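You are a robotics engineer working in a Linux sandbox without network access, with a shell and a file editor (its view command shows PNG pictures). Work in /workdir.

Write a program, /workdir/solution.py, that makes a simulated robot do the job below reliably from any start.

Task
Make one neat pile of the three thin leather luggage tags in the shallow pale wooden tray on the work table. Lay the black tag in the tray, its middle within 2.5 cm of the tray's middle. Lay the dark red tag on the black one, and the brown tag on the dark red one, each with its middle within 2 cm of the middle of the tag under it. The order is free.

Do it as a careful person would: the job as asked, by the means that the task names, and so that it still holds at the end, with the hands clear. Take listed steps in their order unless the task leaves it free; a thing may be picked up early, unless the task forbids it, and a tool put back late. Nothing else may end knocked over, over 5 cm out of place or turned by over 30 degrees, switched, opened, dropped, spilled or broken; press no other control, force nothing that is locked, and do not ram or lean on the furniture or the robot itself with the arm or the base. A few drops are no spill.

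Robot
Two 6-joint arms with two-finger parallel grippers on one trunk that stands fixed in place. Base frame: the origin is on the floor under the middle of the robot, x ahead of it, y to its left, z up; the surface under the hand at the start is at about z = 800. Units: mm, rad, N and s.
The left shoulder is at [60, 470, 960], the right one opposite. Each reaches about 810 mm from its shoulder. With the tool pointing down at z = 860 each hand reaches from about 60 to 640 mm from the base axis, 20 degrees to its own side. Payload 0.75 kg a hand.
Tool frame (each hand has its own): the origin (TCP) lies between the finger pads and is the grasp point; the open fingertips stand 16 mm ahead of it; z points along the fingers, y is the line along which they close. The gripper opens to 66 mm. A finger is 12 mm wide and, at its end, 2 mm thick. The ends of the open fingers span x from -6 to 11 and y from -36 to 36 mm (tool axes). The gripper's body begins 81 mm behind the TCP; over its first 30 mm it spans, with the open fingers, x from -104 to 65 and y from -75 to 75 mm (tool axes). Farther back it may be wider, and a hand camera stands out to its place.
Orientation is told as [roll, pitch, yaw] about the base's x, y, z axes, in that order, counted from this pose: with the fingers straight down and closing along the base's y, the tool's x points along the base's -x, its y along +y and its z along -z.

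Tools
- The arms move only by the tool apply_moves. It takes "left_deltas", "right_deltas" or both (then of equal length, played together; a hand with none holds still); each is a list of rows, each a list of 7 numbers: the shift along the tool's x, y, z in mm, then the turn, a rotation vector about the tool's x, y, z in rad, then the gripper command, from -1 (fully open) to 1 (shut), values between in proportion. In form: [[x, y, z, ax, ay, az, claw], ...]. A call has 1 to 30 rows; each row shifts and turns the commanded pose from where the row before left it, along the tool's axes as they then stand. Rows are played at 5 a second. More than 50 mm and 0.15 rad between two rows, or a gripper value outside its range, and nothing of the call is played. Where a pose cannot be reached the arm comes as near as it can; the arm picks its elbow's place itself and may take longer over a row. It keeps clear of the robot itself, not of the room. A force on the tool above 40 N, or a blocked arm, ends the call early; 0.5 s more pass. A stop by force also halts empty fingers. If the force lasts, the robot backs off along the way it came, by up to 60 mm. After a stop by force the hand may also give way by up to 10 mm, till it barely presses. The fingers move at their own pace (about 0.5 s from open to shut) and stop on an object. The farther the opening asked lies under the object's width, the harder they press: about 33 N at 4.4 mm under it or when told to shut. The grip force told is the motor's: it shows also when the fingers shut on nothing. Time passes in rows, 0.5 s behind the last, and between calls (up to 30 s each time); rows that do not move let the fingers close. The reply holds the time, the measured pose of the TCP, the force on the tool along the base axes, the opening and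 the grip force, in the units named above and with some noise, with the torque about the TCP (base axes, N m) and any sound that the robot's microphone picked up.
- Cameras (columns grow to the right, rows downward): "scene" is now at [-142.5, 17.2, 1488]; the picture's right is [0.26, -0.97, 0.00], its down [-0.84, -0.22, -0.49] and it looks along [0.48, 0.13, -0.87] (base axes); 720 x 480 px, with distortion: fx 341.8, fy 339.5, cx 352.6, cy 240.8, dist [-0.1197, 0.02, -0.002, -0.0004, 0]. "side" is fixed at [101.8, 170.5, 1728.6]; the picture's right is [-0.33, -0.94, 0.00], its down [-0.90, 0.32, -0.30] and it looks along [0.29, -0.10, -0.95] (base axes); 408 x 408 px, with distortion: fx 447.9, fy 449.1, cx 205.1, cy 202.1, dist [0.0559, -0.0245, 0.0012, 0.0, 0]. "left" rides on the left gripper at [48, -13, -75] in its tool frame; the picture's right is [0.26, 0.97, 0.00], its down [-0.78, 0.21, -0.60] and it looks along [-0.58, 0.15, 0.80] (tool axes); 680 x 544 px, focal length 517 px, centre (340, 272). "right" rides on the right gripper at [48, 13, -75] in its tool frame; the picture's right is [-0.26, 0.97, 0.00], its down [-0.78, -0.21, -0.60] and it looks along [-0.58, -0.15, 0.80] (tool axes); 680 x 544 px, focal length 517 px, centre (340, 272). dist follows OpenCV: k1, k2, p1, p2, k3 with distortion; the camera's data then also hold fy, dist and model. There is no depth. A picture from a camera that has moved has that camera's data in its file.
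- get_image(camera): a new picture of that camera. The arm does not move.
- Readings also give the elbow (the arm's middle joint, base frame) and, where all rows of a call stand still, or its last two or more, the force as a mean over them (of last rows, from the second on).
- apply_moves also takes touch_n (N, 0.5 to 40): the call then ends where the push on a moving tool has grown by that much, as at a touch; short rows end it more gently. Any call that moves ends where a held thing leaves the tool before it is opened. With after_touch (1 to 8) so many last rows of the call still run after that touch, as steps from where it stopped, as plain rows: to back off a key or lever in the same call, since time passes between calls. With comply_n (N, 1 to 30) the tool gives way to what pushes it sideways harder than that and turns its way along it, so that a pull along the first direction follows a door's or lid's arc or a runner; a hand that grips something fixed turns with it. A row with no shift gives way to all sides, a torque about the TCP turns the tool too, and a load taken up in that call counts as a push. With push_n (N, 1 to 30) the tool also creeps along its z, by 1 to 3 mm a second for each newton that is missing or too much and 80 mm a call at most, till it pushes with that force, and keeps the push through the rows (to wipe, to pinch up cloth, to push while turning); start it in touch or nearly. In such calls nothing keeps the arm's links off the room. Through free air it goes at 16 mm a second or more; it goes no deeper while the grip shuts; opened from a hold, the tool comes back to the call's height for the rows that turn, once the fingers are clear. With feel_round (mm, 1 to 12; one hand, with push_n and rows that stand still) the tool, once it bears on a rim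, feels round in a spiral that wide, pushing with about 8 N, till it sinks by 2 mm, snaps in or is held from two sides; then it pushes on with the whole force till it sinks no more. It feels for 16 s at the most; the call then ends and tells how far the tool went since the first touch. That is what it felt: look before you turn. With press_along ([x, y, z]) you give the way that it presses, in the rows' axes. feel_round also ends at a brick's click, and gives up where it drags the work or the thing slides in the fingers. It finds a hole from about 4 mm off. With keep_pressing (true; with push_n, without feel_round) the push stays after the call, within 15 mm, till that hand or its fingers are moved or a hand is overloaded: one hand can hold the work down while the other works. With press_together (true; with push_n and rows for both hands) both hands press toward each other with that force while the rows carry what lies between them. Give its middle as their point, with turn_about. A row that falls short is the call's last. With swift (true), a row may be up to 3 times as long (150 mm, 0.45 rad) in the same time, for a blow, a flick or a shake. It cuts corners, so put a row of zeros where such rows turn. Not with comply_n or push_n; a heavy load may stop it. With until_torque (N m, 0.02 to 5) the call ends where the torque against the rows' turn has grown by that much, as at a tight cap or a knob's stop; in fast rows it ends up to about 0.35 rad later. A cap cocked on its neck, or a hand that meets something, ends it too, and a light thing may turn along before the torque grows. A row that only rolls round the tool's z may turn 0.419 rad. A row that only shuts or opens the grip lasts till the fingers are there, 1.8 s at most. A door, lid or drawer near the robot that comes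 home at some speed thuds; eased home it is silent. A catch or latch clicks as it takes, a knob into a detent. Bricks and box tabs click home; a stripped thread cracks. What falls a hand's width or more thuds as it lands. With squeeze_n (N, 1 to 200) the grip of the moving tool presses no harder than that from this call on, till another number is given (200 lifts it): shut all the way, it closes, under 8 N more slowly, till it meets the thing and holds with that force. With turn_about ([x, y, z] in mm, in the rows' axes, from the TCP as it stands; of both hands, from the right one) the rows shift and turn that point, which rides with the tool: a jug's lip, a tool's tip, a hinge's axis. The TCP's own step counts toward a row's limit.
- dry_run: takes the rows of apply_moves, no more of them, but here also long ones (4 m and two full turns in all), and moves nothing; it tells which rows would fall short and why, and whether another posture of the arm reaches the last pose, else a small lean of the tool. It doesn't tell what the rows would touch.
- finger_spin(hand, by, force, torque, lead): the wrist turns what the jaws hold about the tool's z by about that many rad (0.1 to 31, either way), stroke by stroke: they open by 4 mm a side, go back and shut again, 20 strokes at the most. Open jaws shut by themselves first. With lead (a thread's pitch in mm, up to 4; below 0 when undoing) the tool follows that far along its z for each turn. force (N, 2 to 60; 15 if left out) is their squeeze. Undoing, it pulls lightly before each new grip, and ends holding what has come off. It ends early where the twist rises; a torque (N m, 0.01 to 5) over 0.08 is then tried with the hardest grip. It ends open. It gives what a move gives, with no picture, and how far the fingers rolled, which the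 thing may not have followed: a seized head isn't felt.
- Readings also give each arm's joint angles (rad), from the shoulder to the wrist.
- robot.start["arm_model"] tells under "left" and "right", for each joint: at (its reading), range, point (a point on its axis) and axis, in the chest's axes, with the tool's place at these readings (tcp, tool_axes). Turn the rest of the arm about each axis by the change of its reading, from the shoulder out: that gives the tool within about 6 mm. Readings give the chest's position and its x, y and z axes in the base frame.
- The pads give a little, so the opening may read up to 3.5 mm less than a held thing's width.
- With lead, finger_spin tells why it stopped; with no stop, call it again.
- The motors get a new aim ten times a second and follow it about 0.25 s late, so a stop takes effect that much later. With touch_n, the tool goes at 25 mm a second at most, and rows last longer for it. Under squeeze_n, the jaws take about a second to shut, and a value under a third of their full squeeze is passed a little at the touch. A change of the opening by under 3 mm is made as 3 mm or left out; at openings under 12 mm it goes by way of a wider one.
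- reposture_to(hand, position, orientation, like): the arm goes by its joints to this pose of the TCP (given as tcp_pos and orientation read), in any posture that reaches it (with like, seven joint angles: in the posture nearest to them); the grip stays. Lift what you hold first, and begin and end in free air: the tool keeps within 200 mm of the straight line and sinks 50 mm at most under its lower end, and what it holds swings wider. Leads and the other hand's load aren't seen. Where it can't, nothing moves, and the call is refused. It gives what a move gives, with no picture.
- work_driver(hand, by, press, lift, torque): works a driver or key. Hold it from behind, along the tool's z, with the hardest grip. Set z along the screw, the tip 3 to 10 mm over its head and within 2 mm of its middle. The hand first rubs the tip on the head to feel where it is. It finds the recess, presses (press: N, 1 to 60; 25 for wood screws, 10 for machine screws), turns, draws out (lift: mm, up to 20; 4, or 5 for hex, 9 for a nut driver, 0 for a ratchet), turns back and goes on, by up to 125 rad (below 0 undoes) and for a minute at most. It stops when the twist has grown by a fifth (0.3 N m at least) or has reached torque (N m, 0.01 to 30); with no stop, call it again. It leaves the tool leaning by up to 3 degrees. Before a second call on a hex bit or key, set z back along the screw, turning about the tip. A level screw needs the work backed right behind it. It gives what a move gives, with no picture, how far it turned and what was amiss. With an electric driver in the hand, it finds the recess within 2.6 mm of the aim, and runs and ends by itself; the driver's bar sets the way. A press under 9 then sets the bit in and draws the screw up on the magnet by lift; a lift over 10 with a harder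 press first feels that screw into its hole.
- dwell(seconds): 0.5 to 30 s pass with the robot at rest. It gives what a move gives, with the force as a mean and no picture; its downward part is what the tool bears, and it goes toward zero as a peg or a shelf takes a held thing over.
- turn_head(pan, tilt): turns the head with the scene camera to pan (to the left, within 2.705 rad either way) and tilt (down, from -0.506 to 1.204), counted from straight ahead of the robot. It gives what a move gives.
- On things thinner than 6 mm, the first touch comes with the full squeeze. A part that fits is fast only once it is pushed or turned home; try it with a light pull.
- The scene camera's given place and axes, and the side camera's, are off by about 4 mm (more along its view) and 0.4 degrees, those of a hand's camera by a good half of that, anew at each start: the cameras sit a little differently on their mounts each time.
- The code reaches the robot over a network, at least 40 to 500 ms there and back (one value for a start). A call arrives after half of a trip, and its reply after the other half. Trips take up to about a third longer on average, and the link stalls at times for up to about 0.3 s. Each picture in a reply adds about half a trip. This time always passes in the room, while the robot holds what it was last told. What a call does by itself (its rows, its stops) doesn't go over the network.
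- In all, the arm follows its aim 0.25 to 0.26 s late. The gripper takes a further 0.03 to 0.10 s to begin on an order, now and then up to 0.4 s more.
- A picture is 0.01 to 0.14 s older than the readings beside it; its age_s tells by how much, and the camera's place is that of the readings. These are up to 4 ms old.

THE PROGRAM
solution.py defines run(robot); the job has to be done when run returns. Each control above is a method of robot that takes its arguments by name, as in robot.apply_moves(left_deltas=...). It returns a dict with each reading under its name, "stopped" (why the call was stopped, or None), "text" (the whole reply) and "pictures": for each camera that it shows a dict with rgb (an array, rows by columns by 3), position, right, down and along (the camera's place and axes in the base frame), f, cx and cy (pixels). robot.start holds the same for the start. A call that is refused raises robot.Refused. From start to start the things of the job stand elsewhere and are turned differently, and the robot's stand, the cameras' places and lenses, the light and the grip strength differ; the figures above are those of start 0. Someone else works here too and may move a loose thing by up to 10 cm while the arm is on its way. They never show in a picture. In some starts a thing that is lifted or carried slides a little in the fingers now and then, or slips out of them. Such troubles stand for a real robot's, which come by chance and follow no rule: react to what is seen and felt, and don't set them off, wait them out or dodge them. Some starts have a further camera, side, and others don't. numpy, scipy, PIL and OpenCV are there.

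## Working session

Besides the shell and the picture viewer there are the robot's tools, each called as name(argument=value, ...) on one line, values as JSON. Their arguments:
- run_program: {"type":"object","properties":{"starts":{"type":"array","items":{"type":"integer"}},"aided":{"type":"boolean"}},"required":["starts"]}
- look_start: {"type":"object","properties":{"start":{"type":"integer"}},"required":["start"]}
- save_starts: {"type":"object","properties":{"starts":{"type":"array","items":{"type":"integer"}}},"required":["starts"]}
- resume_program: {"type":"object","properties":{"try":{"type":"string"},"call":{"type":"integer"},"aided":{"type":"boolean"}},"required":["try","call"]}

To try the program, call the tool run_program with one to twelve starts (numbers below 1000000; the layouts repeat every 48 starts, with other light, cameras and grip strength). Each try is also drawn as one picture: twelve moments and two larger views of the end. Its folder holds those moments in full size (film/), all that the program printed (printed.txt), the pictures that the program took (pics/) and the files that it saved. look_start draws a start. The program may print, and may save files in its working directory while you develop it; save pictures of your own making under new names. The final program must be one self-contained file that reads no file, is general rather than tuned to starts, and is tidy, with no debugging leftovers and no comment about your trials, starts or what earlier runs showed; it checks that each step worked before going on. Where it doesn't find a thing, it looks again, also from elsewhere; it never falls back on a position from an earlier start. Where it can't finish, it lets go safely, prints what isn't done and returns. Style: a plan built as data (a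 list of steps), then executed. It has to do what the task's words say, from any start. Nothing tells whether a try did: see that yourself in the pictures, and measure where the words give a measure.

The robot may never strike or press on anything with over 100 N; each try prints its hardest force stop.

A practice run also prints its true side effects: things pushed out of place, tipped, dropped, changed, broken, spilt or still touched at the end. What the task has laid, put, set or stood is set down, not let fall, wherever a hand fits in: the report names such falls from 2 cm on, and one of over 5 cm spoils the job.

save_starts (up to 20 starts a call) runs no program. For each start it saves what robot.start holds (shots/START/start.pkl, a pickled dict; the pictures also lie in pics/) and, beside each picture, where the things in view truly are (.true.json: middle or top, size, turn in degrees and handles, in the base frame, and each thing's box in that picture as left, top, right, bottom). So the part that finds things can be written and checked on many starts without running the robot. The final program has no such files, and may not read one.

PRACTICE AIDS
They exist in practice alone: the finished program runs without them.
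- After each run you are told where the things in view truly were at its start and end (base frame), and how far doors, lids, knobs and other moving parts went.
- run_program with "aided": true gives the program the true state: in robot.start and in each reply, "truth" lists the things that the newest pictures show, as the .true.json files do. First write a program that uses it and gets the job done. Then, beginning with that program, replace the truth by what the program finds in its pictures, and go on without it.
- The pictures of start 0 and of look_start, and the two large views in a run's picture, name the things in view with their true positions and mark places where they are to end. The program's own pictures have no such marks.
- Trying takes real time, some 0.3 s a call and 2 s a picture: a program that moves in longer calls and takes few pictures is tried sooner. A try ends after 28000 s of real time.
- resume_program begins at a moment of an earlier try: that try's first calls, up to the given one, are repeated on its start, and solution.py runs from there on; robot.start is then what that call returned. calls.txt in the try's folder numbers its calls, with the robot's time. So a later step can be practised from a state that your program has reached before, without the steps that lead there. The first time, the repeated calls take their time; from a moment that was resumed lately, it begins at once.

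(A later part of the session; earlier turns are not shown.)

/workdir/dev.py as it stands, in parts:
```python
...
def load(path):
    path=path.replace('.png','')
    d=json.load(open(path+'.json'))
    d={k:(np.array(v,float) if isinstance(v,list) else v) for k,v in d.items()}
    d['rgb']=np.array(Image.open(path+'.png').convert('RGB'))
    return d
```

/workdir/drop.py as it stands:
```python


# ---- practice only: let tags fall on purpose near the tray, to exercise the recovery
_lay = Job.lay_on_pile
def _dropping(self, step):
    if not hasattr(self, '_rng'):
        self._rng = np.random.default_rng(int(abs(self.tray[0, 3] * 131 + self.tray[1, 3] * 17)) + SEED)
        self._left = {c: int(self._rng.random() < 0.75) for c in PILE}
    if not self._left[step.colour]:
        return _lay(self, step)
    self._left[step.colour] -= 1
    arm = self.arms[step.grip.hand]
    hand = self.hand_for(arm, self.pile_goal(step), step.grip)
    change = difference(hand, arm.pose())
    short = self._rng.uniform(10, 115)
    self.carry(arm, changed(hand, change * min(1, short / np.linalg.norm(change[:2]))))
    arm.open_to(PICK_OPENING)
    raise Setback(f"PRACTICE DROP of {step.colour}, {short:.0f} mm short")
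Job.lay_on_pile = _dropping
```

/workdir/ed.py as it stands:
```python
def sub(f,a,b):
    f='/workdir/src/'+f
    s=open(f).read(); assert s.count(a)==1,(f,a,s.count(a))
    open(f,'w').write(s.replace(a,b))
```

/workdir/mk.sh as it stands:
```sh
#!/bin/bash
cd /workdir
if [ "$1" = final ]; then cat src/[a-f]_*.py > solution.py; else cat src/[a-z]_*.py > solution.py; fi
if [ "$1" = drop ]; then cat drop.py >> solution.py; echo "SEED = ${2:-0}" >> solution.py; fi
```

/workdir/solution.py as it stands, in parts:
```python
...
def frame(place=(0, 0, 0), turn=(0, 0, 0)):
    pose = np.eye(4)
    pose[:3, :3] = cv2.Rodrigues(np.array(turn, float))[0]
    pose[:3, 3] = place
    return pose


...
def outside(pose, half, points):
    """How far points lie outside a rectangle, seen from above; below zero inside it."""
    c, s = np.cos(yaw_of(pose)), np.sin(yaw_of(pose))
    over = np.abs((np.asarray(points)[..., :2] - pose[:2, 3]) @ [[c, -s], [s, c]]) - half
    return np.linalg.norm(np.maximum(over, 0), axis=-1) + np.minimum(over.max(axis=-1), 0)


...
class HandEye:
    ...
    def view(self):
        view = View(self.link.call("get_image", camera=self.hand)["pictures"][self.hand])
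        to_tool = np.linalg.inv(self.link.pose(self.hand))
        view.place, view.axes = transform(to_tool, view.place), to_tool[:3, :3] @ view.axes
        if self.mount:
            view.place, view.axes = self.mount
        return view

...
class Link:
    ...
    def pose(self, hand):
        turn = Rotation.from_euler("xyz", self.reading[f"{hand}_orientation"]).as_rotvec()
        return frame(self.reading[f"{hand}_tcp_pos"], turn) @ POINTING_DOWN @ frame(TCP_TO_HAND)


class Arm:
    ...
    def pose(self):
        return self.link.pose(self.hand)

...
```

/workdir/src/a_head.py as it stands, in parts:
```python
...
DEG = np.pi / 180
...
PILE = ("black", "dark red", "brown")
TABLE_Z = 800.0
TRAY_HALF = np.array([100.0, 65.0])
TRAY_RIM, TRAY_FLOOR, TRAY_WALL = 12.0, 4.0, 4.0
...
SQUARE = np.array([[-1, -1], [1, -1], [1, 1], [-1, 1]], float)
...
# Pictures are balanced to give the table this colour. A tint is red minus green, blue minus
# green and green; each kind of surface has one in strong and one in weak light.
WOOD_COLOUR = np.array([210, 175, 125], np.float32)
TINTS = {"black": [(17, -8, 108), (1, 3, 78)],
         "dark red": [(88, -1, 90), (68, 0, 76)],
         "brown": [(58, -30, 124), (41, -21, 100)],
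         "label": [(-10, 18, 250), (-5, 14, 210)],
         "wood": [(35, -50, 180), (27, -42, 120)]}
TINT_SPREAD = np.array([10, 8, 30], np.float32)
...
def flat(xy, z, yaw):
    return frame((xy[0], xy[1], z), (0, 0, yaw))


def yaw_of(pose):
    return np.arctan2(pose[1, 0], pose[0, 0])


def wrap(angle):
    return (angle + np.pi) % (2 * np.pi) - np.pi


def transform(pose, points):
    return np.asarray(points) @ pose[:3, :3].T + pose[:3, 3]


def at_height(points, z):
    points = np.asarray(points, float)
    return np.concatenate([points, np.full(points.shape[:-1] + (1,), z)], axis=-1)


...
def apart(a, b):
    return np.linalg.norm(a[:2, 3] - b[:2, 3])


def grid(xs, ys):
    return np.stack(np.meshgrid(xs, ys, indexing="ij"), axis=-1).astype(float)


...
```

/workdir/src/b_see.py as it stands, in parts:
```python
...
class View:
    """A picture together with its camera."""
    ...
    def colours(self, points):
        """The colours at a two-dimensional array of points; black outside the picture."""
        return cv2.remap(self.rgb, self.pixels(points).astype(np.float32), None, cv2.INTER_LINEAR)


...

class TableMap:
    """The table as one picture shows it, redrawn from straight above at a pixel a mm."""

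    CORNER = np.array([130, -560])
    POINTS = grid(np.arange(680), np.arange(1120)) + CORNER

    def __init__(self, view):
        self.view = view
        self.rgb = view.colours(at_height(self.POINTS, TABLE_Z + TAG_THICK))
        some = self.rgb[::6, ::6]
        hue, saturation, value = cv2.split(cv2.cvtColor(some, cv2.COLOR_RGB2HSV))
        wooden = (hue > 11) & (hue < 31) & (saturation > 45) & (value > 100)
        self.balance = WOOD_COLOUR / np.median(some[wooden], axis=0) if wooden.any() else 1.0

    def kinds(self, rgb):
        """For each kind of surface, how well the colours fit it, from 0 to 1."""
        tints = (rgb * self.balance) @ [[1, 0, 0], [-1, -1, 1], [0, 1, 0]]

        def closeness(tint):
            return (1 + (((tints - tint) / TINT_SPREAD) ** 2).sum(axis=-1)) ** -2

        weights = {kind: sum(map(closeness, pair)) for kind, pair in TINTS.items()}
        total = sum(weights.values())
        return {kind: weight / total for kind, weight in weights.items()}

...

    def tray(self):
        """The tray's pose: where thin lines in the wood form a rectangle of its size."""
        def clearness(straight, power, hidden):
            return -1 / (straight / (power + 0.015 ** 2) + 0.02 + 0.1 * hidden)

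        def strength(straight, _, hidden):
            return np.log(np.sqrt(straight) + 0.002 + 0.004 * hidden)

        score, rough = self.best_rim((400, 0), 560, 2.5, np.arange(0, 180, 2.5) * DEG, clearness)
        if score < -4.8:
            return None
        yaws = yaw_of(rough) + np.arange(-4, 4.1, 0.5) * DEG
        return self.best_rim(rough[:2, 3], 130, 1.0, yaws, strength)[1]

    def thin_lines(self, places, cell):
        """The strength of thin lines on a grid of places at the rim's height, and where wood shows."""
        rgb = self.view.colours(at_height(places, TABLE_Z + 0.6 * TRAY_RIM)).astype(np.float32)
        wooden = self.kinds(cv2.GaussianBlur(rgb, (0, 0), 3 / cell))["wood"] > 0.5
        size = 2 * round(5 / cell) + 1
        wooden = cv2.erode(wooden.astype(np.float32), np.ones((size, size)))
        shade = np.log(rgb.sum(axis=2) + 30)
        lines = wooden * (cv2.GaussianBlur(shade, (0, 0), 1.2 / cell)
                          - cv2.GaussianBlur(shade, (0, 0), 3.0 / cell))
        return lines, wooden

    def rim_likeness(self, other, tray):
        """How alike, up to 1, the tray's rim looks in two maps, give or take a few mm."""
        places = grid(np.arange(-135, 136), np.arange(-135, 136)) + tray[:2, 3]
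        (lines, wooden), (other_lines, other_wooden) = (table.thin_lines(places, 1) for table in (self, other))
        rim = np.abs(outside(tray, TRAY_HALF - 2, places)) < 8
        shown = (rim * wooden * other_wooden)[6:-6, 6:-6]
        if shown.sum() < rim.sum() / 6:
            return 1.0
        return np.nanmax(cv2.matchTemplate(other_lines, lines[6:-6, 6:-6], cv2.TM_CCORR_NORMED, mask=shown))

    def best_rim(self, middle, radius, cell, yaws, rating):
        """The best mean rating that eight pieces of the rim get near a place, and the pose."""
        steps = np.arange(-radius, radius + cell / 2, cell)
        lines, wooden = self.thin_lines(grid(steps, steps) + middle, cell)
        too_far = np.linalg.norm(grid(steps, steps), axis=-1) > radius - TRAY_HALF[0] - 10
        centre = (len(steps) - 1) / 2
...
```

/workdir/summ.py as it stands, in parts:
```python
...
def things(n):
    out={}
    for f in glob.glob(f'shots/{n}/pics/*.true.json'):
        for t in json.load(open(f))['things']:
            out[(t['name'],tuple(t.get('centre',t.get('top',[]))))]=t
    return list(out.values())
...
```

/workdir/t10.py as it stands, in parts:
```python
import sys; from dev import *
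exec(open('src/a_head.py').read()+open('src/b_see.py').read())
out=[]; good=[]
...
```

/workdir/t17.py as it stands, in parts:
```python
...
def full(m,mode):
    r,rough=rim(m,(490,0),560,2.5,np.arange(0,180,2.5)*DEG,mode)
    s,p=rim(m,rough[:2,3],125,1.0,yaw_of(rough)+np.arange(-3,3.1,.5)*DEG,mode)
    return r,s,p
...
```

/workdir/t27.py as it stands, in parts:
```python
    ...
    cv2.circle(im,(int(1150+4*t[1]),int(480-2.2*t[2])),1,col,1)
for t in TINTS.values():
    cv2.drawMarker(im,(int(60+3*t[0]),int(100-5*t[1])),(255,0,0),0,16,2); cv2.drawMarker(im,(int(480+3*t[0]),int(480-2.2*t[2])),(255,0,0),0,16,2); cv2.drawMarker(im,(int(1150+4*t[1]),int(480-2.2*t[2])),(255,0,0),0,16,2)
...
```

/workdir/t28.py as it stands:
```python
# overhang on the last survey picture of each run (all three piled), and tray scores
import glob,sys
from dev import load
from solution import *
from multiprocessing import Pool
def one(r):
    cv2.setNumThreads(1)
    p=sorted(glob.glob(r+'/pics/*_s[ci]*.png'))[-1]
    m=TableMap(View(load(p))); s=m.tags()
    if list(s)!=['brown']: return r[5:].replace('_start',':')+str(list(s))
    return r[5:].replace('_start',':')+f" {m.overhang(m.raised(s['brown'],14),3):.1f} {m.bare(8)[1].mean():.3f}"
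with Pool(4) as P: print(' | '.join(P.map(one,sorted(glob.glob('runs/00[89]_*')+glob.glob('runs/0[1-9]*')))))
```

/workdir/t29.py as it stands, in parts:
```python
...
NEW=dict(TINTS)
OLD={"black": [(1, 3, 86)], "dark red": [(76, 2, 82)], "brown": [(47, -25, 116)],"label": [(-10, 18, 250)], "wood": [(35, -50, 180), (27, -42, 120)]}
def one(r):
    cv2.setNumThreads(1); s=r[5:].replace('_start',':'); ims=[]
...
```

View /workdir/pics/v.png

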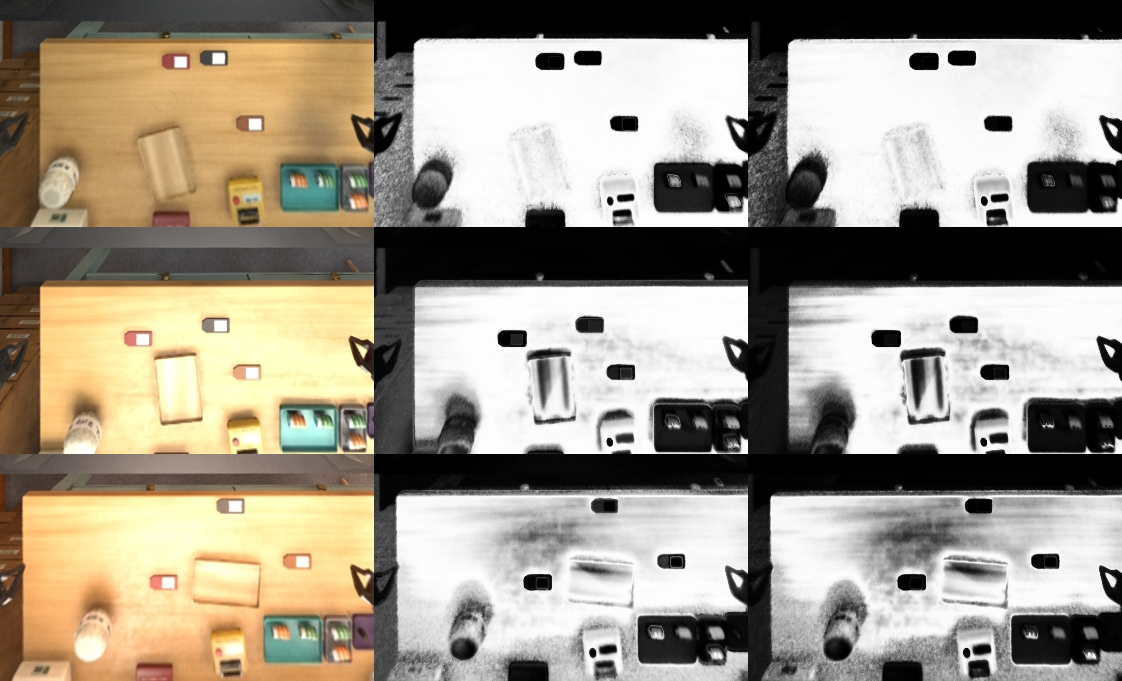

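save_starts(starts=[144,145,146,147,148,149,150,151,152,153,154,155,156,157,158,159,160,161,162,163])

```text
shots/144: start.pkl, pics/000_scene.true.json, pics/000_right.true.json, pics/000_left.true.json, pics/000_side.true.json
shots/145: start.pkl, pics/000_scene.true.json, pics/000_right.true.json, pics/000_left.true.json, pics/000_side.true.json
shots/146: start.pkl, pics/000_scene.true.json, pics/000_right.true.json, pics/000_left.true.json, pics/000_side.true.json
shots/147: start.pkl, pics/000_scene.true.json, pics/000_right.true.json, pics/000_left.true.json, pics/000_side.true.json
shots/148: start.pkl, pics/000_scene.true.json, pics/000_right.true.json, pics/000_left.true.json, pics/000_side.true.json
shots/149: start.pkl, pics/000_scene.true.json, pics/000_right.true.json, pics/000_left.true.json, pics/000_side.true.json
shots/150: start.pkl, pics/000_scene.true.json, pics/000_right.true.json, pics/000_left.true.json, pics/000_side.true.json
shots/151: start.pkl, pics/000_scene.true.json, pics/000_right.true.json, pics/000_left.true.json, pics/000_side.true.json
shots/152: start.pkl, pics/000_scene.true.json, pics/000_right.true.json, pics/000_left.true.json, pics/000_side.true.json
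shots/153: start.pkl, pics/000_scene.true.json, pics/000_right.true.json, pics/000_left.true.json, pics/000_side.true.json
shots/154: start.pkl, pics/000_scene.true.json, pics/000_right.true.json, pics/000_left.true.json, pics/000_side.true.json
shots/155: start.pkl, pics/000_scene.true.json, pics/000_right.true.json, pics/000_left.true.json, pics/000_side.true.json
shots/156: start.pkl, pics/000_scene.true.json, pics/000_right.true.json, pics/000_left.true.json, pics/000_side.true.json
shots/157: start.pkl, pics/000_scene.true.json, pics/000_right.true.json, pics/000_left.true.json, pics/000_side.true.json
shots/158: start.pkl, pics/000_scene.true.json, pics/000_right.true.json, pics/000_left.true.json, pics/000_side.true.json
shots/159: start.pkl, pics/000_scene.true.json, pics/000_right.true.json, pics/000_left.true.json, pics/000_side.true.json
shots/160: start.pkl, pics/000_scene.true.json, pics/000_right.true.json, pics/000_left.true.json, pics/000_side.true.json
shots/161: start.pkl, pics/000_scene.true.json, pics/000_right.true.json, pics/000_left.true.json, pics/000_side.true.json
shots/162: start.pkl, pics/000_scene.true.json, pics/000_right.true.json, pics/000_left.true.json, pics/000_side.true.json
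shots/163: start.pkl, pics/000_scene.true.json, pics/000_right.true.json, pics/000_left.true.json, pics/000_side.true.json
```

```bash
cd /workdir && ./lg 012_start63 full | grep -E "rim score|likeness" | cut -c1-100 | head -30; cat dev.py summ.py | head -50
```

```text
[4] rim score -4.8233 [621.8 -53.3 800. ] ypr[12.5 0. 0. ]
[6] rim score -3.8524 [614.4 -56.4 800. ] ypr[15. 0. 0.]
[36] rim score -4.1247 [614.4 -56.4 800. ] ypr[15. 0. 0.]
[55] likeness 0.95
[72] rim score -4.2809 [614.4 -56.4 800. ] ypr[15. 0. 0.]
[96] rim score -5.4751 [619.4 -65.4 800. ] ypr[15. 0. 0.]
[96] likeness 0.96
[115] likeness 0.93
[132] rim score -3.9601 [614.4 -56.4 800. ] ypr[15. 0. 0.]
[171] rim score -4.1147 [614.4 -56.4 800. ] ypr[15. 0. 0.]
[199] rim score -4.5031 [614.4 -56.4 800. ] ypr[15. 0. 0.]
[230] rim score -3.7982 [617.5 -58.2 800. ] ypr[15. 0. 0.]
[231] rim score -4.1187 [615.1 -58.8 800. ] ypr[15. 0. 0.]
[251] likeness 0.96
[268] rim score -4.3772 [616.8 -55.8 800. ] ypr[15. 0. 0.]
[269] rim score -4.0828 [616.8 -55.8 800. ] ypr[15. 0. 0.]
import json,numpy as np,cv2
from PIL import Image
from scipy.spatial.transform import Rotation as Rot
from scipy.ndimage import map_coordinates
np.set_printoptions(suppress=True,precision=2,linewidth=200)
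def load(path):
    path=path.replace('.png','')
    d=json.load(open(path+'.json'))
    d={k:(np.array(v,float) if isinstance(v,list) else v) for k,v in d.items()}
    d['rgb']=np.array(Image.open(path+'.png').convert('RGB'))
    return d
import pickle,json,glob,sys,os
import numpy as np
def things(n):
    out={}
    for f in glob.glob(f'shots/{n}/pics/*.true.json'):
        for t in json.load(open(f))['things']:
            out[(t['name'],tuple(t.get('centre',t.get('top',[]))))]=t
    return list(out.values())
if __name__=='__main__':
  for n in sorted(int(x) for x in os.listdir('shots')):
    s=pickle.load(open(f'shots/{n}/start.pkl','rb'))
    print(n,list(s['pictures']),s['left_tcp_pos'],s['left_orientation'],s['right_tcp_pos'],s['right_orientation'],s['head pan, tilt'],s['chest position'],s['pictures']['scene']['position'],s['pictures']['scene']['f'],s['pictures']['scene']['rgb'].shape,s['pictures']['left']['f'])
    T=things(n)
    for t in T:
        if 'tag' in t['name']: print('    ',t['name'],t['centre'],t['size'],t['yaw'],t['foot_top_z'])
    print('     others:',[(t['name'],t['centre'][:2]) for t in T if 'tag' not in t['name'] and 'drawer' not in t['name']])
```

```bash
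cd /workdir && python - <<'E'
from ed import sub
sub('a_head.py','''         "label": [(-10, 18, 250), (-5, 14, 210)],
         "wood": [(35, -50, 180), (27, -42, 120)]}''','''         "label": [(-10, 18, 250)],
         "wood": [(3, -40, 205), (35, -50, 180), (27, -42, 120)]}''')
sub('a_head.py','each kind of surface has one in strong and one in weak light.','those of each kind of surface are listed from strong to weak light.')
sub('b_see.py','sum(map(closeness, pair)) for kind, pair in','sum(map(closeness, known)) for kind, known in')
E
./mk.sh; cat > t30.py <<'E'
import glob,re,sys,pickle
from dev import load
from summ import things
from solution import *
from multiprocessing import Pool
f0=TableMap.best_rim
def f1(s,*a):
    r=f0(s,*a)
    if a[1]>200: s.rough=r
    return r
TableMap.best_rim=f1
def truth(p):
    n=int(re.search(r'(?:start|shots/)(\d+)',p)[1])
    t=[t for t in things(n%48) if t['name']=='leather tag tray'][0]
    return flat(t['centre'][:2],800,t['yaw']*DEG+(np.pi/2 if t['size'][0]<t['size'][1] else 0))
def one(p):
    cv2.setNumThreads(1)
    m=TableMap(View(load(p))); f=m.tray(); T=truth(p)
    return p,float(m.rough[0]),apart(m.rough[1],T),None if f is None else apart(f,T)
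def pics():
    ps={re.search(r'start(\d+)',p)[1]:p for p in sorted(glob.glob('runs/00[4-9]_*/pics/005_scene.png')+glob.glob('runs/0[1-9]*/pics/005_scene.png'))}
    return list(ps.values())+sorted(glob.glob('shots/*/pics/000_s*.png'))
if __name__=='__main__':
    with Pool(4) as P: R=P.map(one,pics())
    R.sort(key=lambda r:r[1]); ims=[]
    print(len(R),'wrong',sum(r[2]>25 for r in R))
    for p,s,d,f in R[:16]:
        print(p,round(s,1),round(d),f and round(f))
        m=TableMap(View(load(p))); a=m.view.colours(transform(truth(p),at_height(grid(np.arange(-150,150,1.5),np.arange(-115,115,1.5)),8)))
        b=cv2.GaussianBlur(a.astype(np.float32),(0,0),1.5); pale=np.log((b[...,2]+10)/(b[...,0]+10)); pale-=np.median(pale)
        ims.append(np.vstack([a,np.dstack([np.clip(128+pale*600,0,255).astype(np.uint8)]*3)]))
    cv2.imwrite('pics/v.png',np.vstack([np.hstack(ims[:8]),np.hstack(ims[8:])])[...,::-1])
E
timeout 570 python t30.py
```

```text
148 wrong 3
shots/102/pics/000_scene.png -6.6 321 None
shots/159/pics/000_scene.png -6.0 500 None
shots/160/pics/000_scene.png -5.2 401 None
runs/012_start63/pics/005_scene.png -4.8 11 None
shots/161/pics/000_scene.png -4.8 8 7
shots/154/pics/000_side.png -4.6 3 1
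shots/115/pics/000_side.png -4.5 6 6
shots/144/pics/000_side.png -4.2 11 8
shots/18/pics/000_scene.png -4.1 18 19
shots/104/pics/000_scene.png -3.8 4 4
shots/111/pics/000_scene.png -3.7 9 10
shots/7/pics/000_side.png -3.6 5 8
shots/112/pics/000_scene.png -3.5 16 13
shots/153/pics/000_scene.png -3.5 7 9
shots/101/pics/000_side.png -3.5 5 3
shots/1/pics/000_scene.png -3.5 6 6
```

View /workdir/pics/v.png

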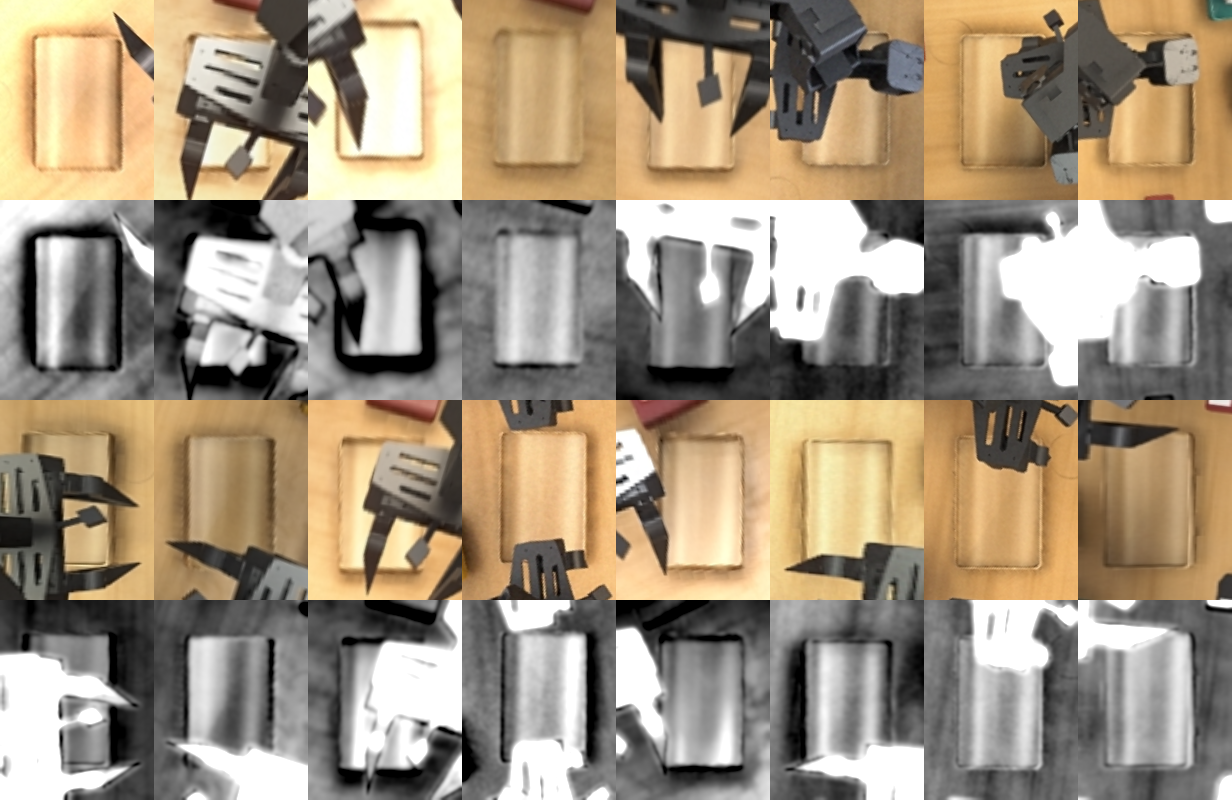

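```bash
cd /workdir && python - <<'E'
from ed import sub
sub('b_see.py','''        some = self.rgb[::6, ::6]
        hue, saturation, value = cv2.split(cv2.cvtColor(some, cv2.COLOR_RGB2HSV))
        wooden = (hue > 11) & (hue < 31) & (saturation > 45) & (value > 100)
        self.balance = WOOD_COLOUR / np.median(some[wooden], axis=0) if wooden.any() else 1.0
''','''        self.balance = WOOD_COLOUR / wood_colour(self.rgb[::6, ::6])
''')
sub('b_see.py','''class TableMap:''','''def wood_colour(rgb):
    """The usual colour of the wood in a picture; its hue is taken from where nothing glares."""
    hue, saturation, value = cv2.split(cv2.cvtColor(rgb, cv2.COLOR_RGB2HSV))
    wood = rgb[(hue > 11) & (hue < 34) & (saturation > 45) & (value > 0.6 * np.percentile(value, 70))]
    if not len(wood):
        return WOOD_COLOUR
    matt = wood[:, 0] <= max(0.96 * np.percentile(wood[:, 0], 70), wood[:, 0].min())
    return np.median(wood[matt] / wood[matt, 1:2], axis=0) * np.median(wood[:, 1])


class TableMap:''')
E
./mk.sh; timeout 500 python t26.py | head -1;  python t27.py 2>/dev/null > /tmp/o; head -14 /tmp/o
```

```text
1516
010_start17/099_scene.png brown 0.49 [469. 253.] shade 0.9 [ 31. -14.  77.] [102.  67.  46.] [199.5 153.   91.6]
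010_start17/035_scene.png brown 0.55 [469. 253.] shade 0.89 [ 31. -15.  80.] [106.  70.  48.] [199.6 153.   91.6]
010_start17/197_scene.png brown 0.59 [469. 253.] shade 0.89 [ 31. -14.  81.] [107.  71.  49.] [199.6 153.   91.6]
011_start62/000_side.png brown 0.6 [358. 150.] shade 1.12 [ 47. -32. 128.] [184. 136. 108.] [220.8 186.  140.2]
shots/102/000_scene.png brown 0.6 [366. 161.] shade 1.12 [ 45. -31. 133.] [254. 172. 122.] [300.8 227.  150.8]
shots/150/000_side.png brown 0.61 [363. 168.] shade 1.12 [ 46. -22. 121.] [166. 106.  73.] [207.9 153.   91.6]
012_start61/065_scene.png brown 0.63 [568. 195.] shade 1.1 [ 42. -29. 127.] [231. 167. 127.] [287.2 230.  161.5]
009_start5/000_side.png brown 0.63 [262. 276.] shade 1.26 [ 45. -23. 153.] [242. 176. 128.] [256.2 201.  123.3]
shots/5/000_side.png brown 0.63 [262. 276.] shade 1.26 [ 45. -23. 153.] [242. 176. 128.] [256.2 201.  123.3]
010_start14/000_side.png brown 0.63 [364. 156.] shade 1.13 [ 46. -17. 122.] [145. 100.  74.] [181.1 143.   87.8]
shots/14/000_side.png brown 0.63 [364. 156.] shade 1.13 [ 46. -17. 122.] [145. 100.  74.] [181.1 143.   87.8]
012_start61/115_scene.png brown 0.65 [568. 194.] shade 1.08 [ 41. -27. 123.] [231. 166. 127.] [295.6 236.  165.5]
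012_start61/153_scene.png brown 0.65 [568. 194.] shade 1.08 [ 40. -27. 123.] [230. 166. 127.] [295.7 236.  165.4]
012_start61/040_scene.png brown 0.65 [568. 194.] shade 1.08 [ 40. -27. 124.] [231. 167. 128.] [295.6 236.  165.6]
```

View /workdir/pics/v.png

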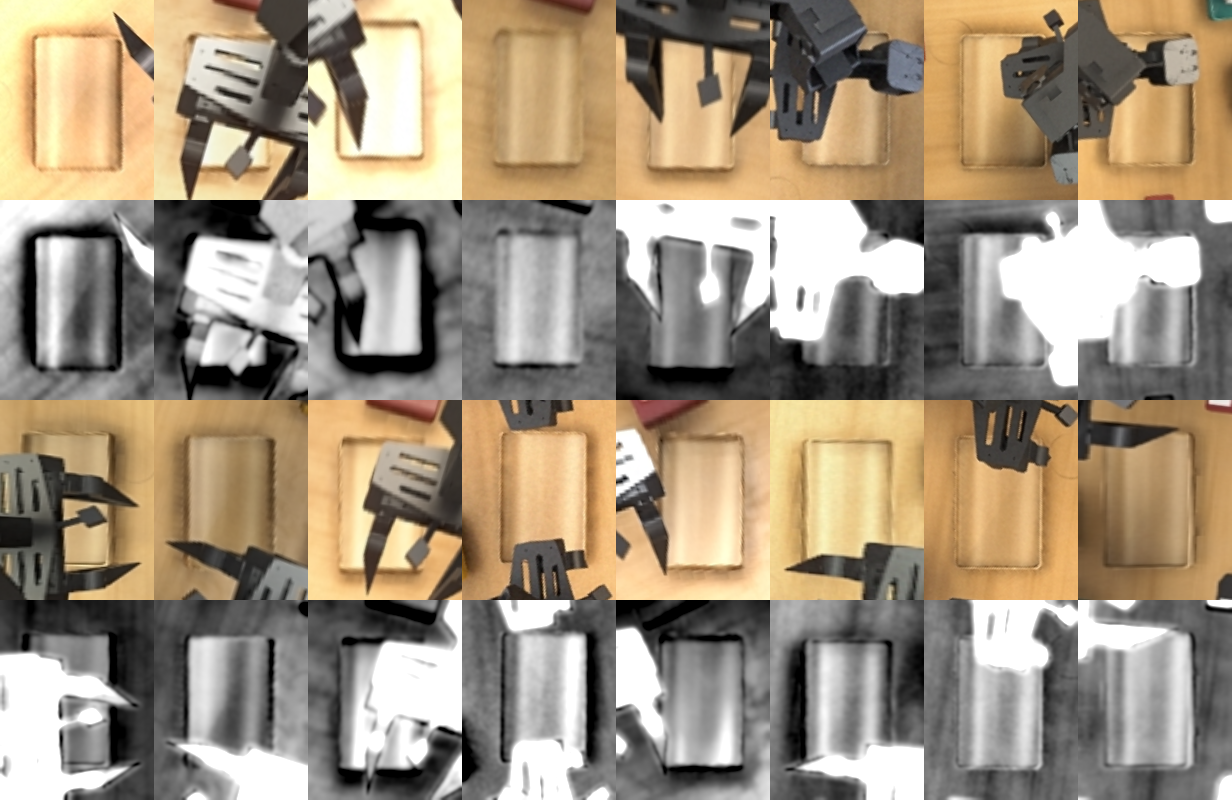

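```bash
cd /workdir && sed -i 's/^for t in TINTS.values():/for t in sum(TINTS.values(),[]):/' t27.py && cat >> t27.py <<'E'
for k in PILE:
    t=np.array([(r[4]*WOOD_COLOUR/r[7])@M for r in R if r[1]==k]); print('PCT',k,len(t),np.percentile(t,[0,2,50,98,100],axis=0).round().T.tolist())
t=np.array([(r[5]*WOOD_COLOUR/r[7])@M for r in R]); print('PCT wood',np.percentile(t,[0.5,2,50,98,100],axis=0).round().T.tolist())
E
python t27.py | grep PCT
```

```text
PCT black 417 [[-4.0, -4.0, -0.0, 7.0, 28.0], [-11.0, -6.0, 5.0, 11.0, 14.0], [36.0, 57.0, 82.0, 104.0, 119.0]]
PCT dark red 470 [[59.0, 60.0, 76.0, 91.0, 94.0], [-8.0, -6.0, 4.0, 8.0, 8.0], [54.0, 66.0, 81.0, 108.0, 116.0]]
PCT brown 629 [[31.0, 37.0, 47.0, 55.0, 58.0], [-35.0, -33.0, -25.0, -17.0, -14.0], [77.0, 100.0, 117.0, 135.0, 153.0]]
PCT wood [[-17.0, -4.0, 28.0, 40.0, 47.0], [-64.0, -62.0, -47.0, -29.0, 4.0], [95.0, 158.0, 188.0, 215.0, 230.0]]
```

View /workdir/pics/v.png

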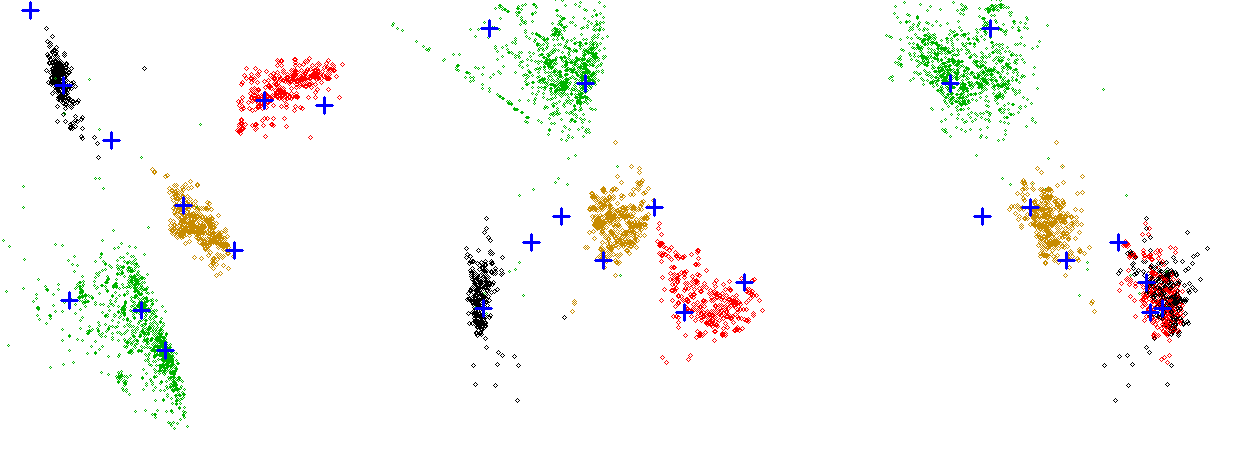

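```bash
cd /workdir && python - <<'E'
from ed import sub
sub('a_head.py','''TINTS = {"black": [(17, -8, 108), (1, 3, 78)],
         "dark red": [(88, -1, 90), (68, 0, 76)],
         "brown": [(58, -30, 124), (41, -21, 100)],''','''TINTS = {"black": [(1, 3, 84)],
         "dark red": [(72, 1, 87)],
         "brown": [(46, -25, 119), (35, -17, 85)],''')
sub('a_head.py','(3, -40, 205)','(0, -36, 200)')
E
./mk.sh; cat > t31.py <<'E'
# tray score experiments: cache best true / best false for several weightings of the paleness step
import sys,pickle
from t30 import *
W=[0,1,2,3,5,100]
def maps(self,middle=(400,0),radius=560,cell=2.5,yaws=np.arange(0,180,2.5)*DEG):
    steps = np.arange(-radius, radius + cell / 2, cell); places=grid(steps, steps) + middle
    lines, wooden = self.thin_lines(places, cell)
    rgb = self.view.colours(at_height(places, TABLE_Z + 0.6 * TRAY_RIM)).astype(np.float32)
    pale=np.log((rgb[...,2]+10)/(rgb[...,0]+10))*wooden
    too_far = np.linalg.norm(grid(steps, steps), axis=-1) > radius - TRAY_HALF[0] - 10
    centre = (len(steps) - 1) / 2
    half = np.round((TRAY_HALF - 2) / cell).astype(int)
    for yaw in yaws:
        turning = cv2.getRotationMatrix2D((centre, centre), -yaw / DEG, 1)
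        turned = cv2.warpAffine(np.dstack([lines, lines ** 2, wooden,pale]), turning, lines.shape)
        score = np.where(too_far, -np.inf, 0); s2=np.zeros(lines.shape)
        for axis in (0, 1):
            image = turned.transpose(1, 0, 2) if axis else turned
            along, power, shown, pl = cv2.split(cv2.blur(image, (int(0.8 * half[1 - axis]) | 1, 1)))
            straight, power,sh,pl = (cv2.GaussianBlur(layer, (1, 0), sigmaX=0, sigmaY=2.5 / cell) for layer in (along ** 2, power,shown,pl))
            ratings = -1 / (straight / (power + 0.015 ** 2) + 0.02 + 0.1 * (1-shown))
            k=3
            step=np.roll(pl,-k,0)*np.roll(sh,k,0)-np.roll(pl,k,0)*np.roll(sh,-k,0)
            step=np.clip(step/0.08,-1,1)
            for shift in SQUARE.astype(int) * (half[axis], half[1 - axis] // 2):
                piece = np.roll(ratings, shift, (0, 1)); score += (piece.T if axis else piece) / 8
                piece = np.roll(step*np.sign(shift[0]), shift, (0, 1)); s2 += (piece.T if axis else piece) / 8
        yield yaw,transform(flat(middle,800,yaw),at_height(grid(steps,steps),0))[...,:2],score,s2
def one(p):
    cv2.setNumThreads(1)
    m=TableMap(View(load(p))); T=truth(p); best=np.full((len(W),3),-99.)
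    for yaw,xy,a,b in maps(m):
        d=np.linalg.norm(xy-T[:2,3],axis=-1); ok=(d<25)&(abs(wrap(2*(yaw-yaw_of(T))))<20*DEG)
        for k,w in enumerate(W):
            s=a+w*b if w<100 else np.where(np.isfinite(a),b,-9)
            best[k]=np.maximum(best[k],[s[ok].max(initial=-99),s[~ok].max(),s[d>240].max()])
    return p,best
if __name__=='__main__':
    with Pool(4) as P: R=P.map(one,pics())
    pickle.dump(R,open('pics/tray.pkl','wb'))
    B=np.array([r[1] for r in R])
    for k,w in enumerate(W): print(w,'true',np.percentile(B[:,k,0],[0,2,5,20,50]).round(2).tolist(),'far false',np.percentile(B[:,k,2],[50,90,98,100]).round(2).tolist(),'wrong',(B[:,k,1]>B[:,k,0]).sum())
    for p,b in sorted(R,key=lambda r:r[1][0,0])[:10]: print(p,b[[0,3,5]].round(2).tolist())
E
timeout 575 python t31.py
```

```text
0 true [-5.59, -4.65, -4.0, -3.13, -2.19] far false [-6.05, -5.84, -5.32, -5.05] wrong 0
1 true [-5.52, -4.26, -3.63, -2.54, -1.44] far false [-6.22, -5.81, -5.21, -4.99] wrong 0
2 true [-5.41, -3.91, -3.25, -1.94, -0.69] far false [-6.32, -5.65, -5.1, -4.84] wrong 0
3 true [-5.3, -3.55, -2.88, -1.31, 0.1] far false [-6.23, -5.44, -4.87, -4.62] wrong 0
5 true [-5.06, -2.73, -2.05, -0.03, 1.82] far false [-5.92, -4.96, -4.53, -4.12] wrong 0
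100 true [0.2, 0.4, 0.48, 0.67, 0.88] far false [0.41, 0.52, 0.59, 0.61] wrong 9
shots/159/pics/000_scene.png [[-5.59, -5.9, -5.9], [-5.3, -5.9, -6.48], [0.2, 0.59, 0.59]]
runs/012_start63/pics/005_scene.png [[-4.82, -5.94, -5.94], [-2.53, -5.64, -5.64], [0.91, 0.72, 0.46]]
shots/161/pics/000_scene.png [[-4.77, -6.01, -6.01], [-3.55, -5.73, -6.53], [0.43, 0.41, 0.36]]
shots/154/pics/000_side.png [[-4.64, -5.68, -5.68], [-3.88, -5.5, -5.89], [0.4, 0.51, 0.35]]
shots/18/pics/000_scene.png [[-4.61, -5.46, -5.99], [-3.55, -4.6, -6.58], [0.39, 0.37, 0.37]]
shots/112/pics/000_scene.png [[-4.51, -6.14, -6.2], [-3.21, -5.2, -6.38], [0.52, 0.55, 0.44]]
shots/115/pics/000_side.png [[-4.48, -5.3, -6.52], [-2.92, -4.25, -6.52], [0.58, 0.49, 0.33]]
shots/113/pics/000_scene.png [[-4.02, -6.0, -6.0], [-2.55, -5.71, -6.52], [0.53, 0.58, 0.48]]
shots/144/pics/000_side.png [[-3.97, -5.13, -6.48], [-2.99, -4.06, -6.3], [0.51, 0.48, 0.37]]
shots/104/pics/000_scene.png [[-3.88, -6.18, -6.18], [-2.81, -5.82, -6.07], [0.41, 0.58, 0.37]]
```

```bash
cd /workdir && python - <<'E'
s=open('src/b_see.py').read()
i=s.index('    def tray(self):')
s=s[:i]+'''    def tray(self):
        """The tray's pose: where thin lines in the wood frame a paler rectangle of its size."""
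        def clearness(straight, power, hidden, paling):
            return (3 * np.clip(paling / 0.08, -1, 1)
                    - 1 / (straight / (power + 0.015 ** 2) + 0.02 + 0.1 * hidden))

        def strength(straight, _, hidden, paling):
            return PALE * paling + np.log(np.sqrt(straight) + 0.002 + 0.004 * hidden)

        score, rough = self.best_rim((400, 0), 560, 2.5, np.arange(0, 180, 2.5) * DEG, clearness)
        if score < -4.0:
            return None
        yaws = yaw_of(rough) + np.arange(-4, 4.1, 0.5) * DEG
        return self.best_rim(rough[:2, 3], 130, 1.0, yaws, strength)[1]

    def wood_marks(self, places, cell):
        """On a grid of places at the rim's height: where wood shows, its thin lines, its paleness."""
        rgb = self.view.colours(at_height(places, TABLE_Z + 0.6 * TRAY_RIM)).astype(np.float32)
        wooden = self.kinds(cv2.GaussianBlur(rgb, (0, 0), 3 / cell))["wood"] > 0.5
        size = 2 * round(5 / cell) + 1
        wooden = cv2.erode(wooden.astype(np.float32), np.ones((size, size)))
        shade = np.log(rgb.sum(axis=2) + 30)
        fine, coarse = (cv2.GaussianBlur(shade, (0, 0), blur / cell) for blur in (1.2, 3.0))
        paleness = np.log((rgb[..., 2] + 10) / (rgb[..., 0] + 10))
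        return wooden, wooden * (fine - coarse), wooden * paleness

    def rim_likeness(self, other, tray):
        """How alike, up to 1, the tray's rim looks in two maps, give or take a few mm."""
        places = grid(np.arange(-135, 136), np.arange(-135, 136)) + tray[:2, 3]
        wooden, lines, _ = self.wood_marks(places, 1)
        other_wooden, other_lines, _ = other.wood_marks(places, 1)
        rim = np.abs(outside(tray, TRAY_HALF - 2, places)) < 8
        shown = (rim * wooden * other_wooden)[6:-6, 6:-6]
        if shown.sum() < rim.sum() / 6:
            return 1.0
        fits = cv2.matchTemplate(other_lines, lines[6:-6, 6:-6], cv2.TM_CCORR_NORMED, mask=shown)
        return np.nanmax(fits)

    def best_rim(self, middle, radius, cell, yaws, rating):
        """The best mean rating that eight pieces of the rim get near a place, and the pose."""
        steps = np.arange(-radius, radius + cell / 2, cell)
        wooden, lines, paleness = self.wood_marks(grid(steps, steps) + middle, cell)
        layers = np.dstack([lines, lines ** 2, wooden, paleness])
        too_far = np.linalg.norm(grid(steps, steps), axis=-1) > radius - TRAY_HALF[0] - 10
        centre = (len(steps) - 1) / 2
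        half = np.round((TRAY_HALF - 2) / cell).astype(int)
        across = round(7 / cell)
        found = []
        for yaw in yaws:
            turning = cv2.getRotationMatrix2D((centre, centre), -yaw / DEG, 1)
            turned = cv2.warpAffine(layers, turning, lines.shape)
            score = np.where(too_far, -np.inf, 0)
            for axis, image in enumerate([turned, turned.transpose(1, 0, 2)]):
                image = cv2.blur(image, (int(0.8 * half[1 - axis]) | 1, 1))
                image[..., 0] **= 2
                image = cv2.GaussianBlur(image, (1, 0), sigmaX=0, sigmaY=2.5 / cell)
                straight, power, shown, pale = cv2.split(image)
                paling = sum(way * np.roll(pale, -way * across, 0) * np.roll(shown, way * across, 0)
                             for way in (-1, 1))
                for side in (-1, 1):
                    ratings = rating(straight, power, 1 - shown, side * paling)
                    for end in (-1, 1):
                        shift = side * half[axis], end * (half[1 - axis] // 2)
                        piece = np.roll(ratings, shift, (0, 1))
                        score += (piece.T if axis else piece) / 8
            i, j = np.unravel_index(score.argmax(), score.shape)
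            found.append((score[i, j], flat(middle, TABLE_Z, yaw) @ frame((steps[i], steps[j], 0))))
        return max(found, key=itemgetter(0))


PALE = 0
'''
open('src/b_see.py','w').write(s)
E
./mk.sh; cat > t32.py <<'E'
import solution
from t30 import *
import json
W=[0,4,10,30]
def one(p):
    cv2.setNumThreads(1)
    n=int(re.search(r'(?:start|shots/)(\d+)',p)[1])
    m=TableMap(View(load(p))); T=truth(p)
    tags=[np.array(t['centre'][:2]) for t in things(n%48) if t['name']=='leather luggage tag']
    offs=[min((s[:2,3]-t for t in tags),key=np.linalg.norm) for s in m.tags().values()]
    offs=[o for o in offs if np.linalg.norm(o)<25]
    off=np.mean(offs,0) if offs else np.zeros(2)
    out=[]
    f=m.tray(); r=m.rough
    if f is None: return p,float(r[0]),np.full((len(W),3),np.nan)
    m.best_rim=lambda *a: r if a[1]>200 else f0(m,*a)
    for w in W:
        solution.PALE=w; f=m.tray(); out.append([*(f[:2,3]-T[:2,3]-off),wrap(2*(yaw_of(f)-yaw_of(T)))/2/DEG])
    return p,float(r[0]),np.array(out)
with Pool(4) as P: R=P.map(one,pics())
B=np.array([r[2] for r in R]); print('scores',np.percentile([r[1] for r in R],[0,1,2,5,20,50]).round(2).tolist())
for k,w in enumerate(W):
    print(w,'mean',np.nanmean(B[:,k],0),'dist',np.nanpercentile(np.linalg.norm(B[:,k,:2],axis=1),[50,90,98,100]),'yaw',np.nanpercentile(abs(B[:,k,2]),[50,90,100]))
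E
timeout 575 python t32.py
```

```text
scores [-5.33, -3.73, -3.56, -2.9, -1.31, 0.09]
0 mean [-0.47 -1.32 -0.14] dist [ 3.33  5.66  8.46 17.54] yaw [0.5 1.  2. ]
4 mean [-0.42 -1.08 -0.07] dist [ 2.75  5.27  9.08 16.3 ] yaw [0.5 1.  2. ]
10 mean [-0.69 -0.75  0.01] dist [ 2.41  5.37  9.32 15.1 ] yaw [0.5 1.  2.5]
30 mean [-0.6  -0.46  0.16] dist [ 2.15  7.38 10.69 15.11] yaw [0.5 1.5 4.5]
```

```bash
cd /workdir && python - <<'E'
from ed import sub
sub('b_see.py','PALE * paling','6 * paling')
sub('b_see.py','PALE = 0\n','')
E
./mk.sh; python t28.py; (for a in runs scene side; do echo == $a; timeout 180 python t20.py $a; done) | cut -c1-150 | tr '\n' ';'; echo; ./mk.sh final; awk 'length>100{print FILENAME": "FNR": "length}' src/[a-f]*.py | tr '\n' ' '; python -m pyflakes solution.py; ./mk.sh
```

```text
008:11['brown', 'black', 'dark red'] | 008:3 -0.0 0.652 | 008:7 1.5 0.721 | 008:8 5.2 0.703 | 009:1 -0.0 0.683 | 009:10 -0.0 0.742 | 009:11 -0.0 0.665 | 009:13 3.5 0.599 | 009:15 -0.0 0.673 | 009:5 -0.0 0.726 | 009:6 -0.0 0.622 | 009:9 -0.1 0.661 | 010:1 -0.0 0.682 | 010:12 -0.0 0.631 | 010:14 -0.6 0.714 | 010:16 2.5 0.706 | 010:17 0.3 0.698 | 010:18 1.2 0.633 | 010:19 -0.0 0.748 | 010:4 2.3 0.638 | 011:48 2.0 0.495 | 011:51 4.6 0.646 | 011:58 0.3 0.715 | 011:62 -0.1 0.714 | 012:50 1.0 0.524 | 012:59 1.3 0.641 | 012:61 3.2 0.603 | 012:63 -0.0 0.683
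== runs;34;== scene;100 | dark red miss;109 | brown miss;157 | brown miss;160 | brown miss;4 | dark red miss;60;== side;110 | black miss;114 | dark red miss;115 | brown miss;13 | black miss;146 | black 198 0.79 2.91 | brown miss;147 | dark red miss;149 | brown miss;159 | black miss;19 | dark red miss;96 | black miss;60;
src/b_see.py: 44: 102 src/b_see.py: 158: 102 src/c_eye.py: 8: 101 src/c_eye.py: 42: 109 src/c_eye.py: 87: 109 src/c_eye.py: 102: 102 src/c_eye.py: 105: 103 src/c_eye.py: 109: 102 src/d_arm.py: 130: 101 src/d_arm.py: 139: 105 src/d_arm.py: 175: 101 src/e_plan.py: 34: 113 src/e_plan.py: 89: 105 src/e_plan.py: 104: 108 src/e_plan.py: 121: 106 src/e_plan.py: 124: 101 src/e_plan.py: 135: 103 src/e_plan.py: 140: 106 src/e_plan.py: 143: 103 src/e_plan.py: 147: 116 src/e_plan.py: 148: 105 src/e_plan.py: 158: 114 src/e_plan.py: 159: 107 src/e_plan.py: 165: 101 src/e_plan.py: 172: 107 src/e_plan.py: 175: 110 src/e_plan.py: 176: 107 src/e_plan.py: 186: 106 src/e_plan.py: 188: 101 src/e_plan.py: 206: 109 src/e_plan.py: 214: 105 src/e_plan.py: 221: 101 src/e_plan.py: 229: 116 src/e_plan.py: 236: 103 src/f_job.py: 6: 105 src/f_job.py: 11: 103 src/f_job.py: 43: 113 src/f_job.py: 44: 115 src/f_job.py: 63: 102 src/f_job.py: 84: 104 src/f_job.py: 92: 116 src/f_job.py: 100: 104 src/f_job.py: 102: 109 src/f_job.py: 144: 101 src/f_job.py: 228: 114 src/f_job.py: 246: 104 
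python3.13: No module named pyflakes
```

```bash
cd /workdir && cat > t25.py <<'E'
from dev import load
from solution import *
import json
from summ import things
L=[(100,'scene',1),(109,'scene',2),(157,'scene',2),(160,'scene',2),(4,'scene',1),(110,'side',0),(114,'side',1),(115,'side',2),(13,'side',0),(146,'side',2),(147,'side',1),(149,'side',2),(159,'side',0),(96,'side',0)]
ims=[]
for n,c,k in L:
    T=[t for t in json.load(open(f'shots/{n%48}/pics/000_scene.true.json'))['things'] if t['name']=='leather luggage tag']
    if len(T)<3: T=[t for t in things(n%48) if t['name']=='leather luggage tag']
    m=TableMap(View(load(f'shots/{n}/pics/000_{c}.png')))
    ims.append(m.view.colours(at_height(grid(np.arange(-70,70,1.0),np.arange(-70,70,1.0))+T[k]['centre'][:2],805)))
cv2.imwrite('pics/v.png',np.vstack([np.hstack(ims[:7]),np.hstack(ims[7:])])[...,::-1])
E
python t25.py
```

```text
(no output)
```

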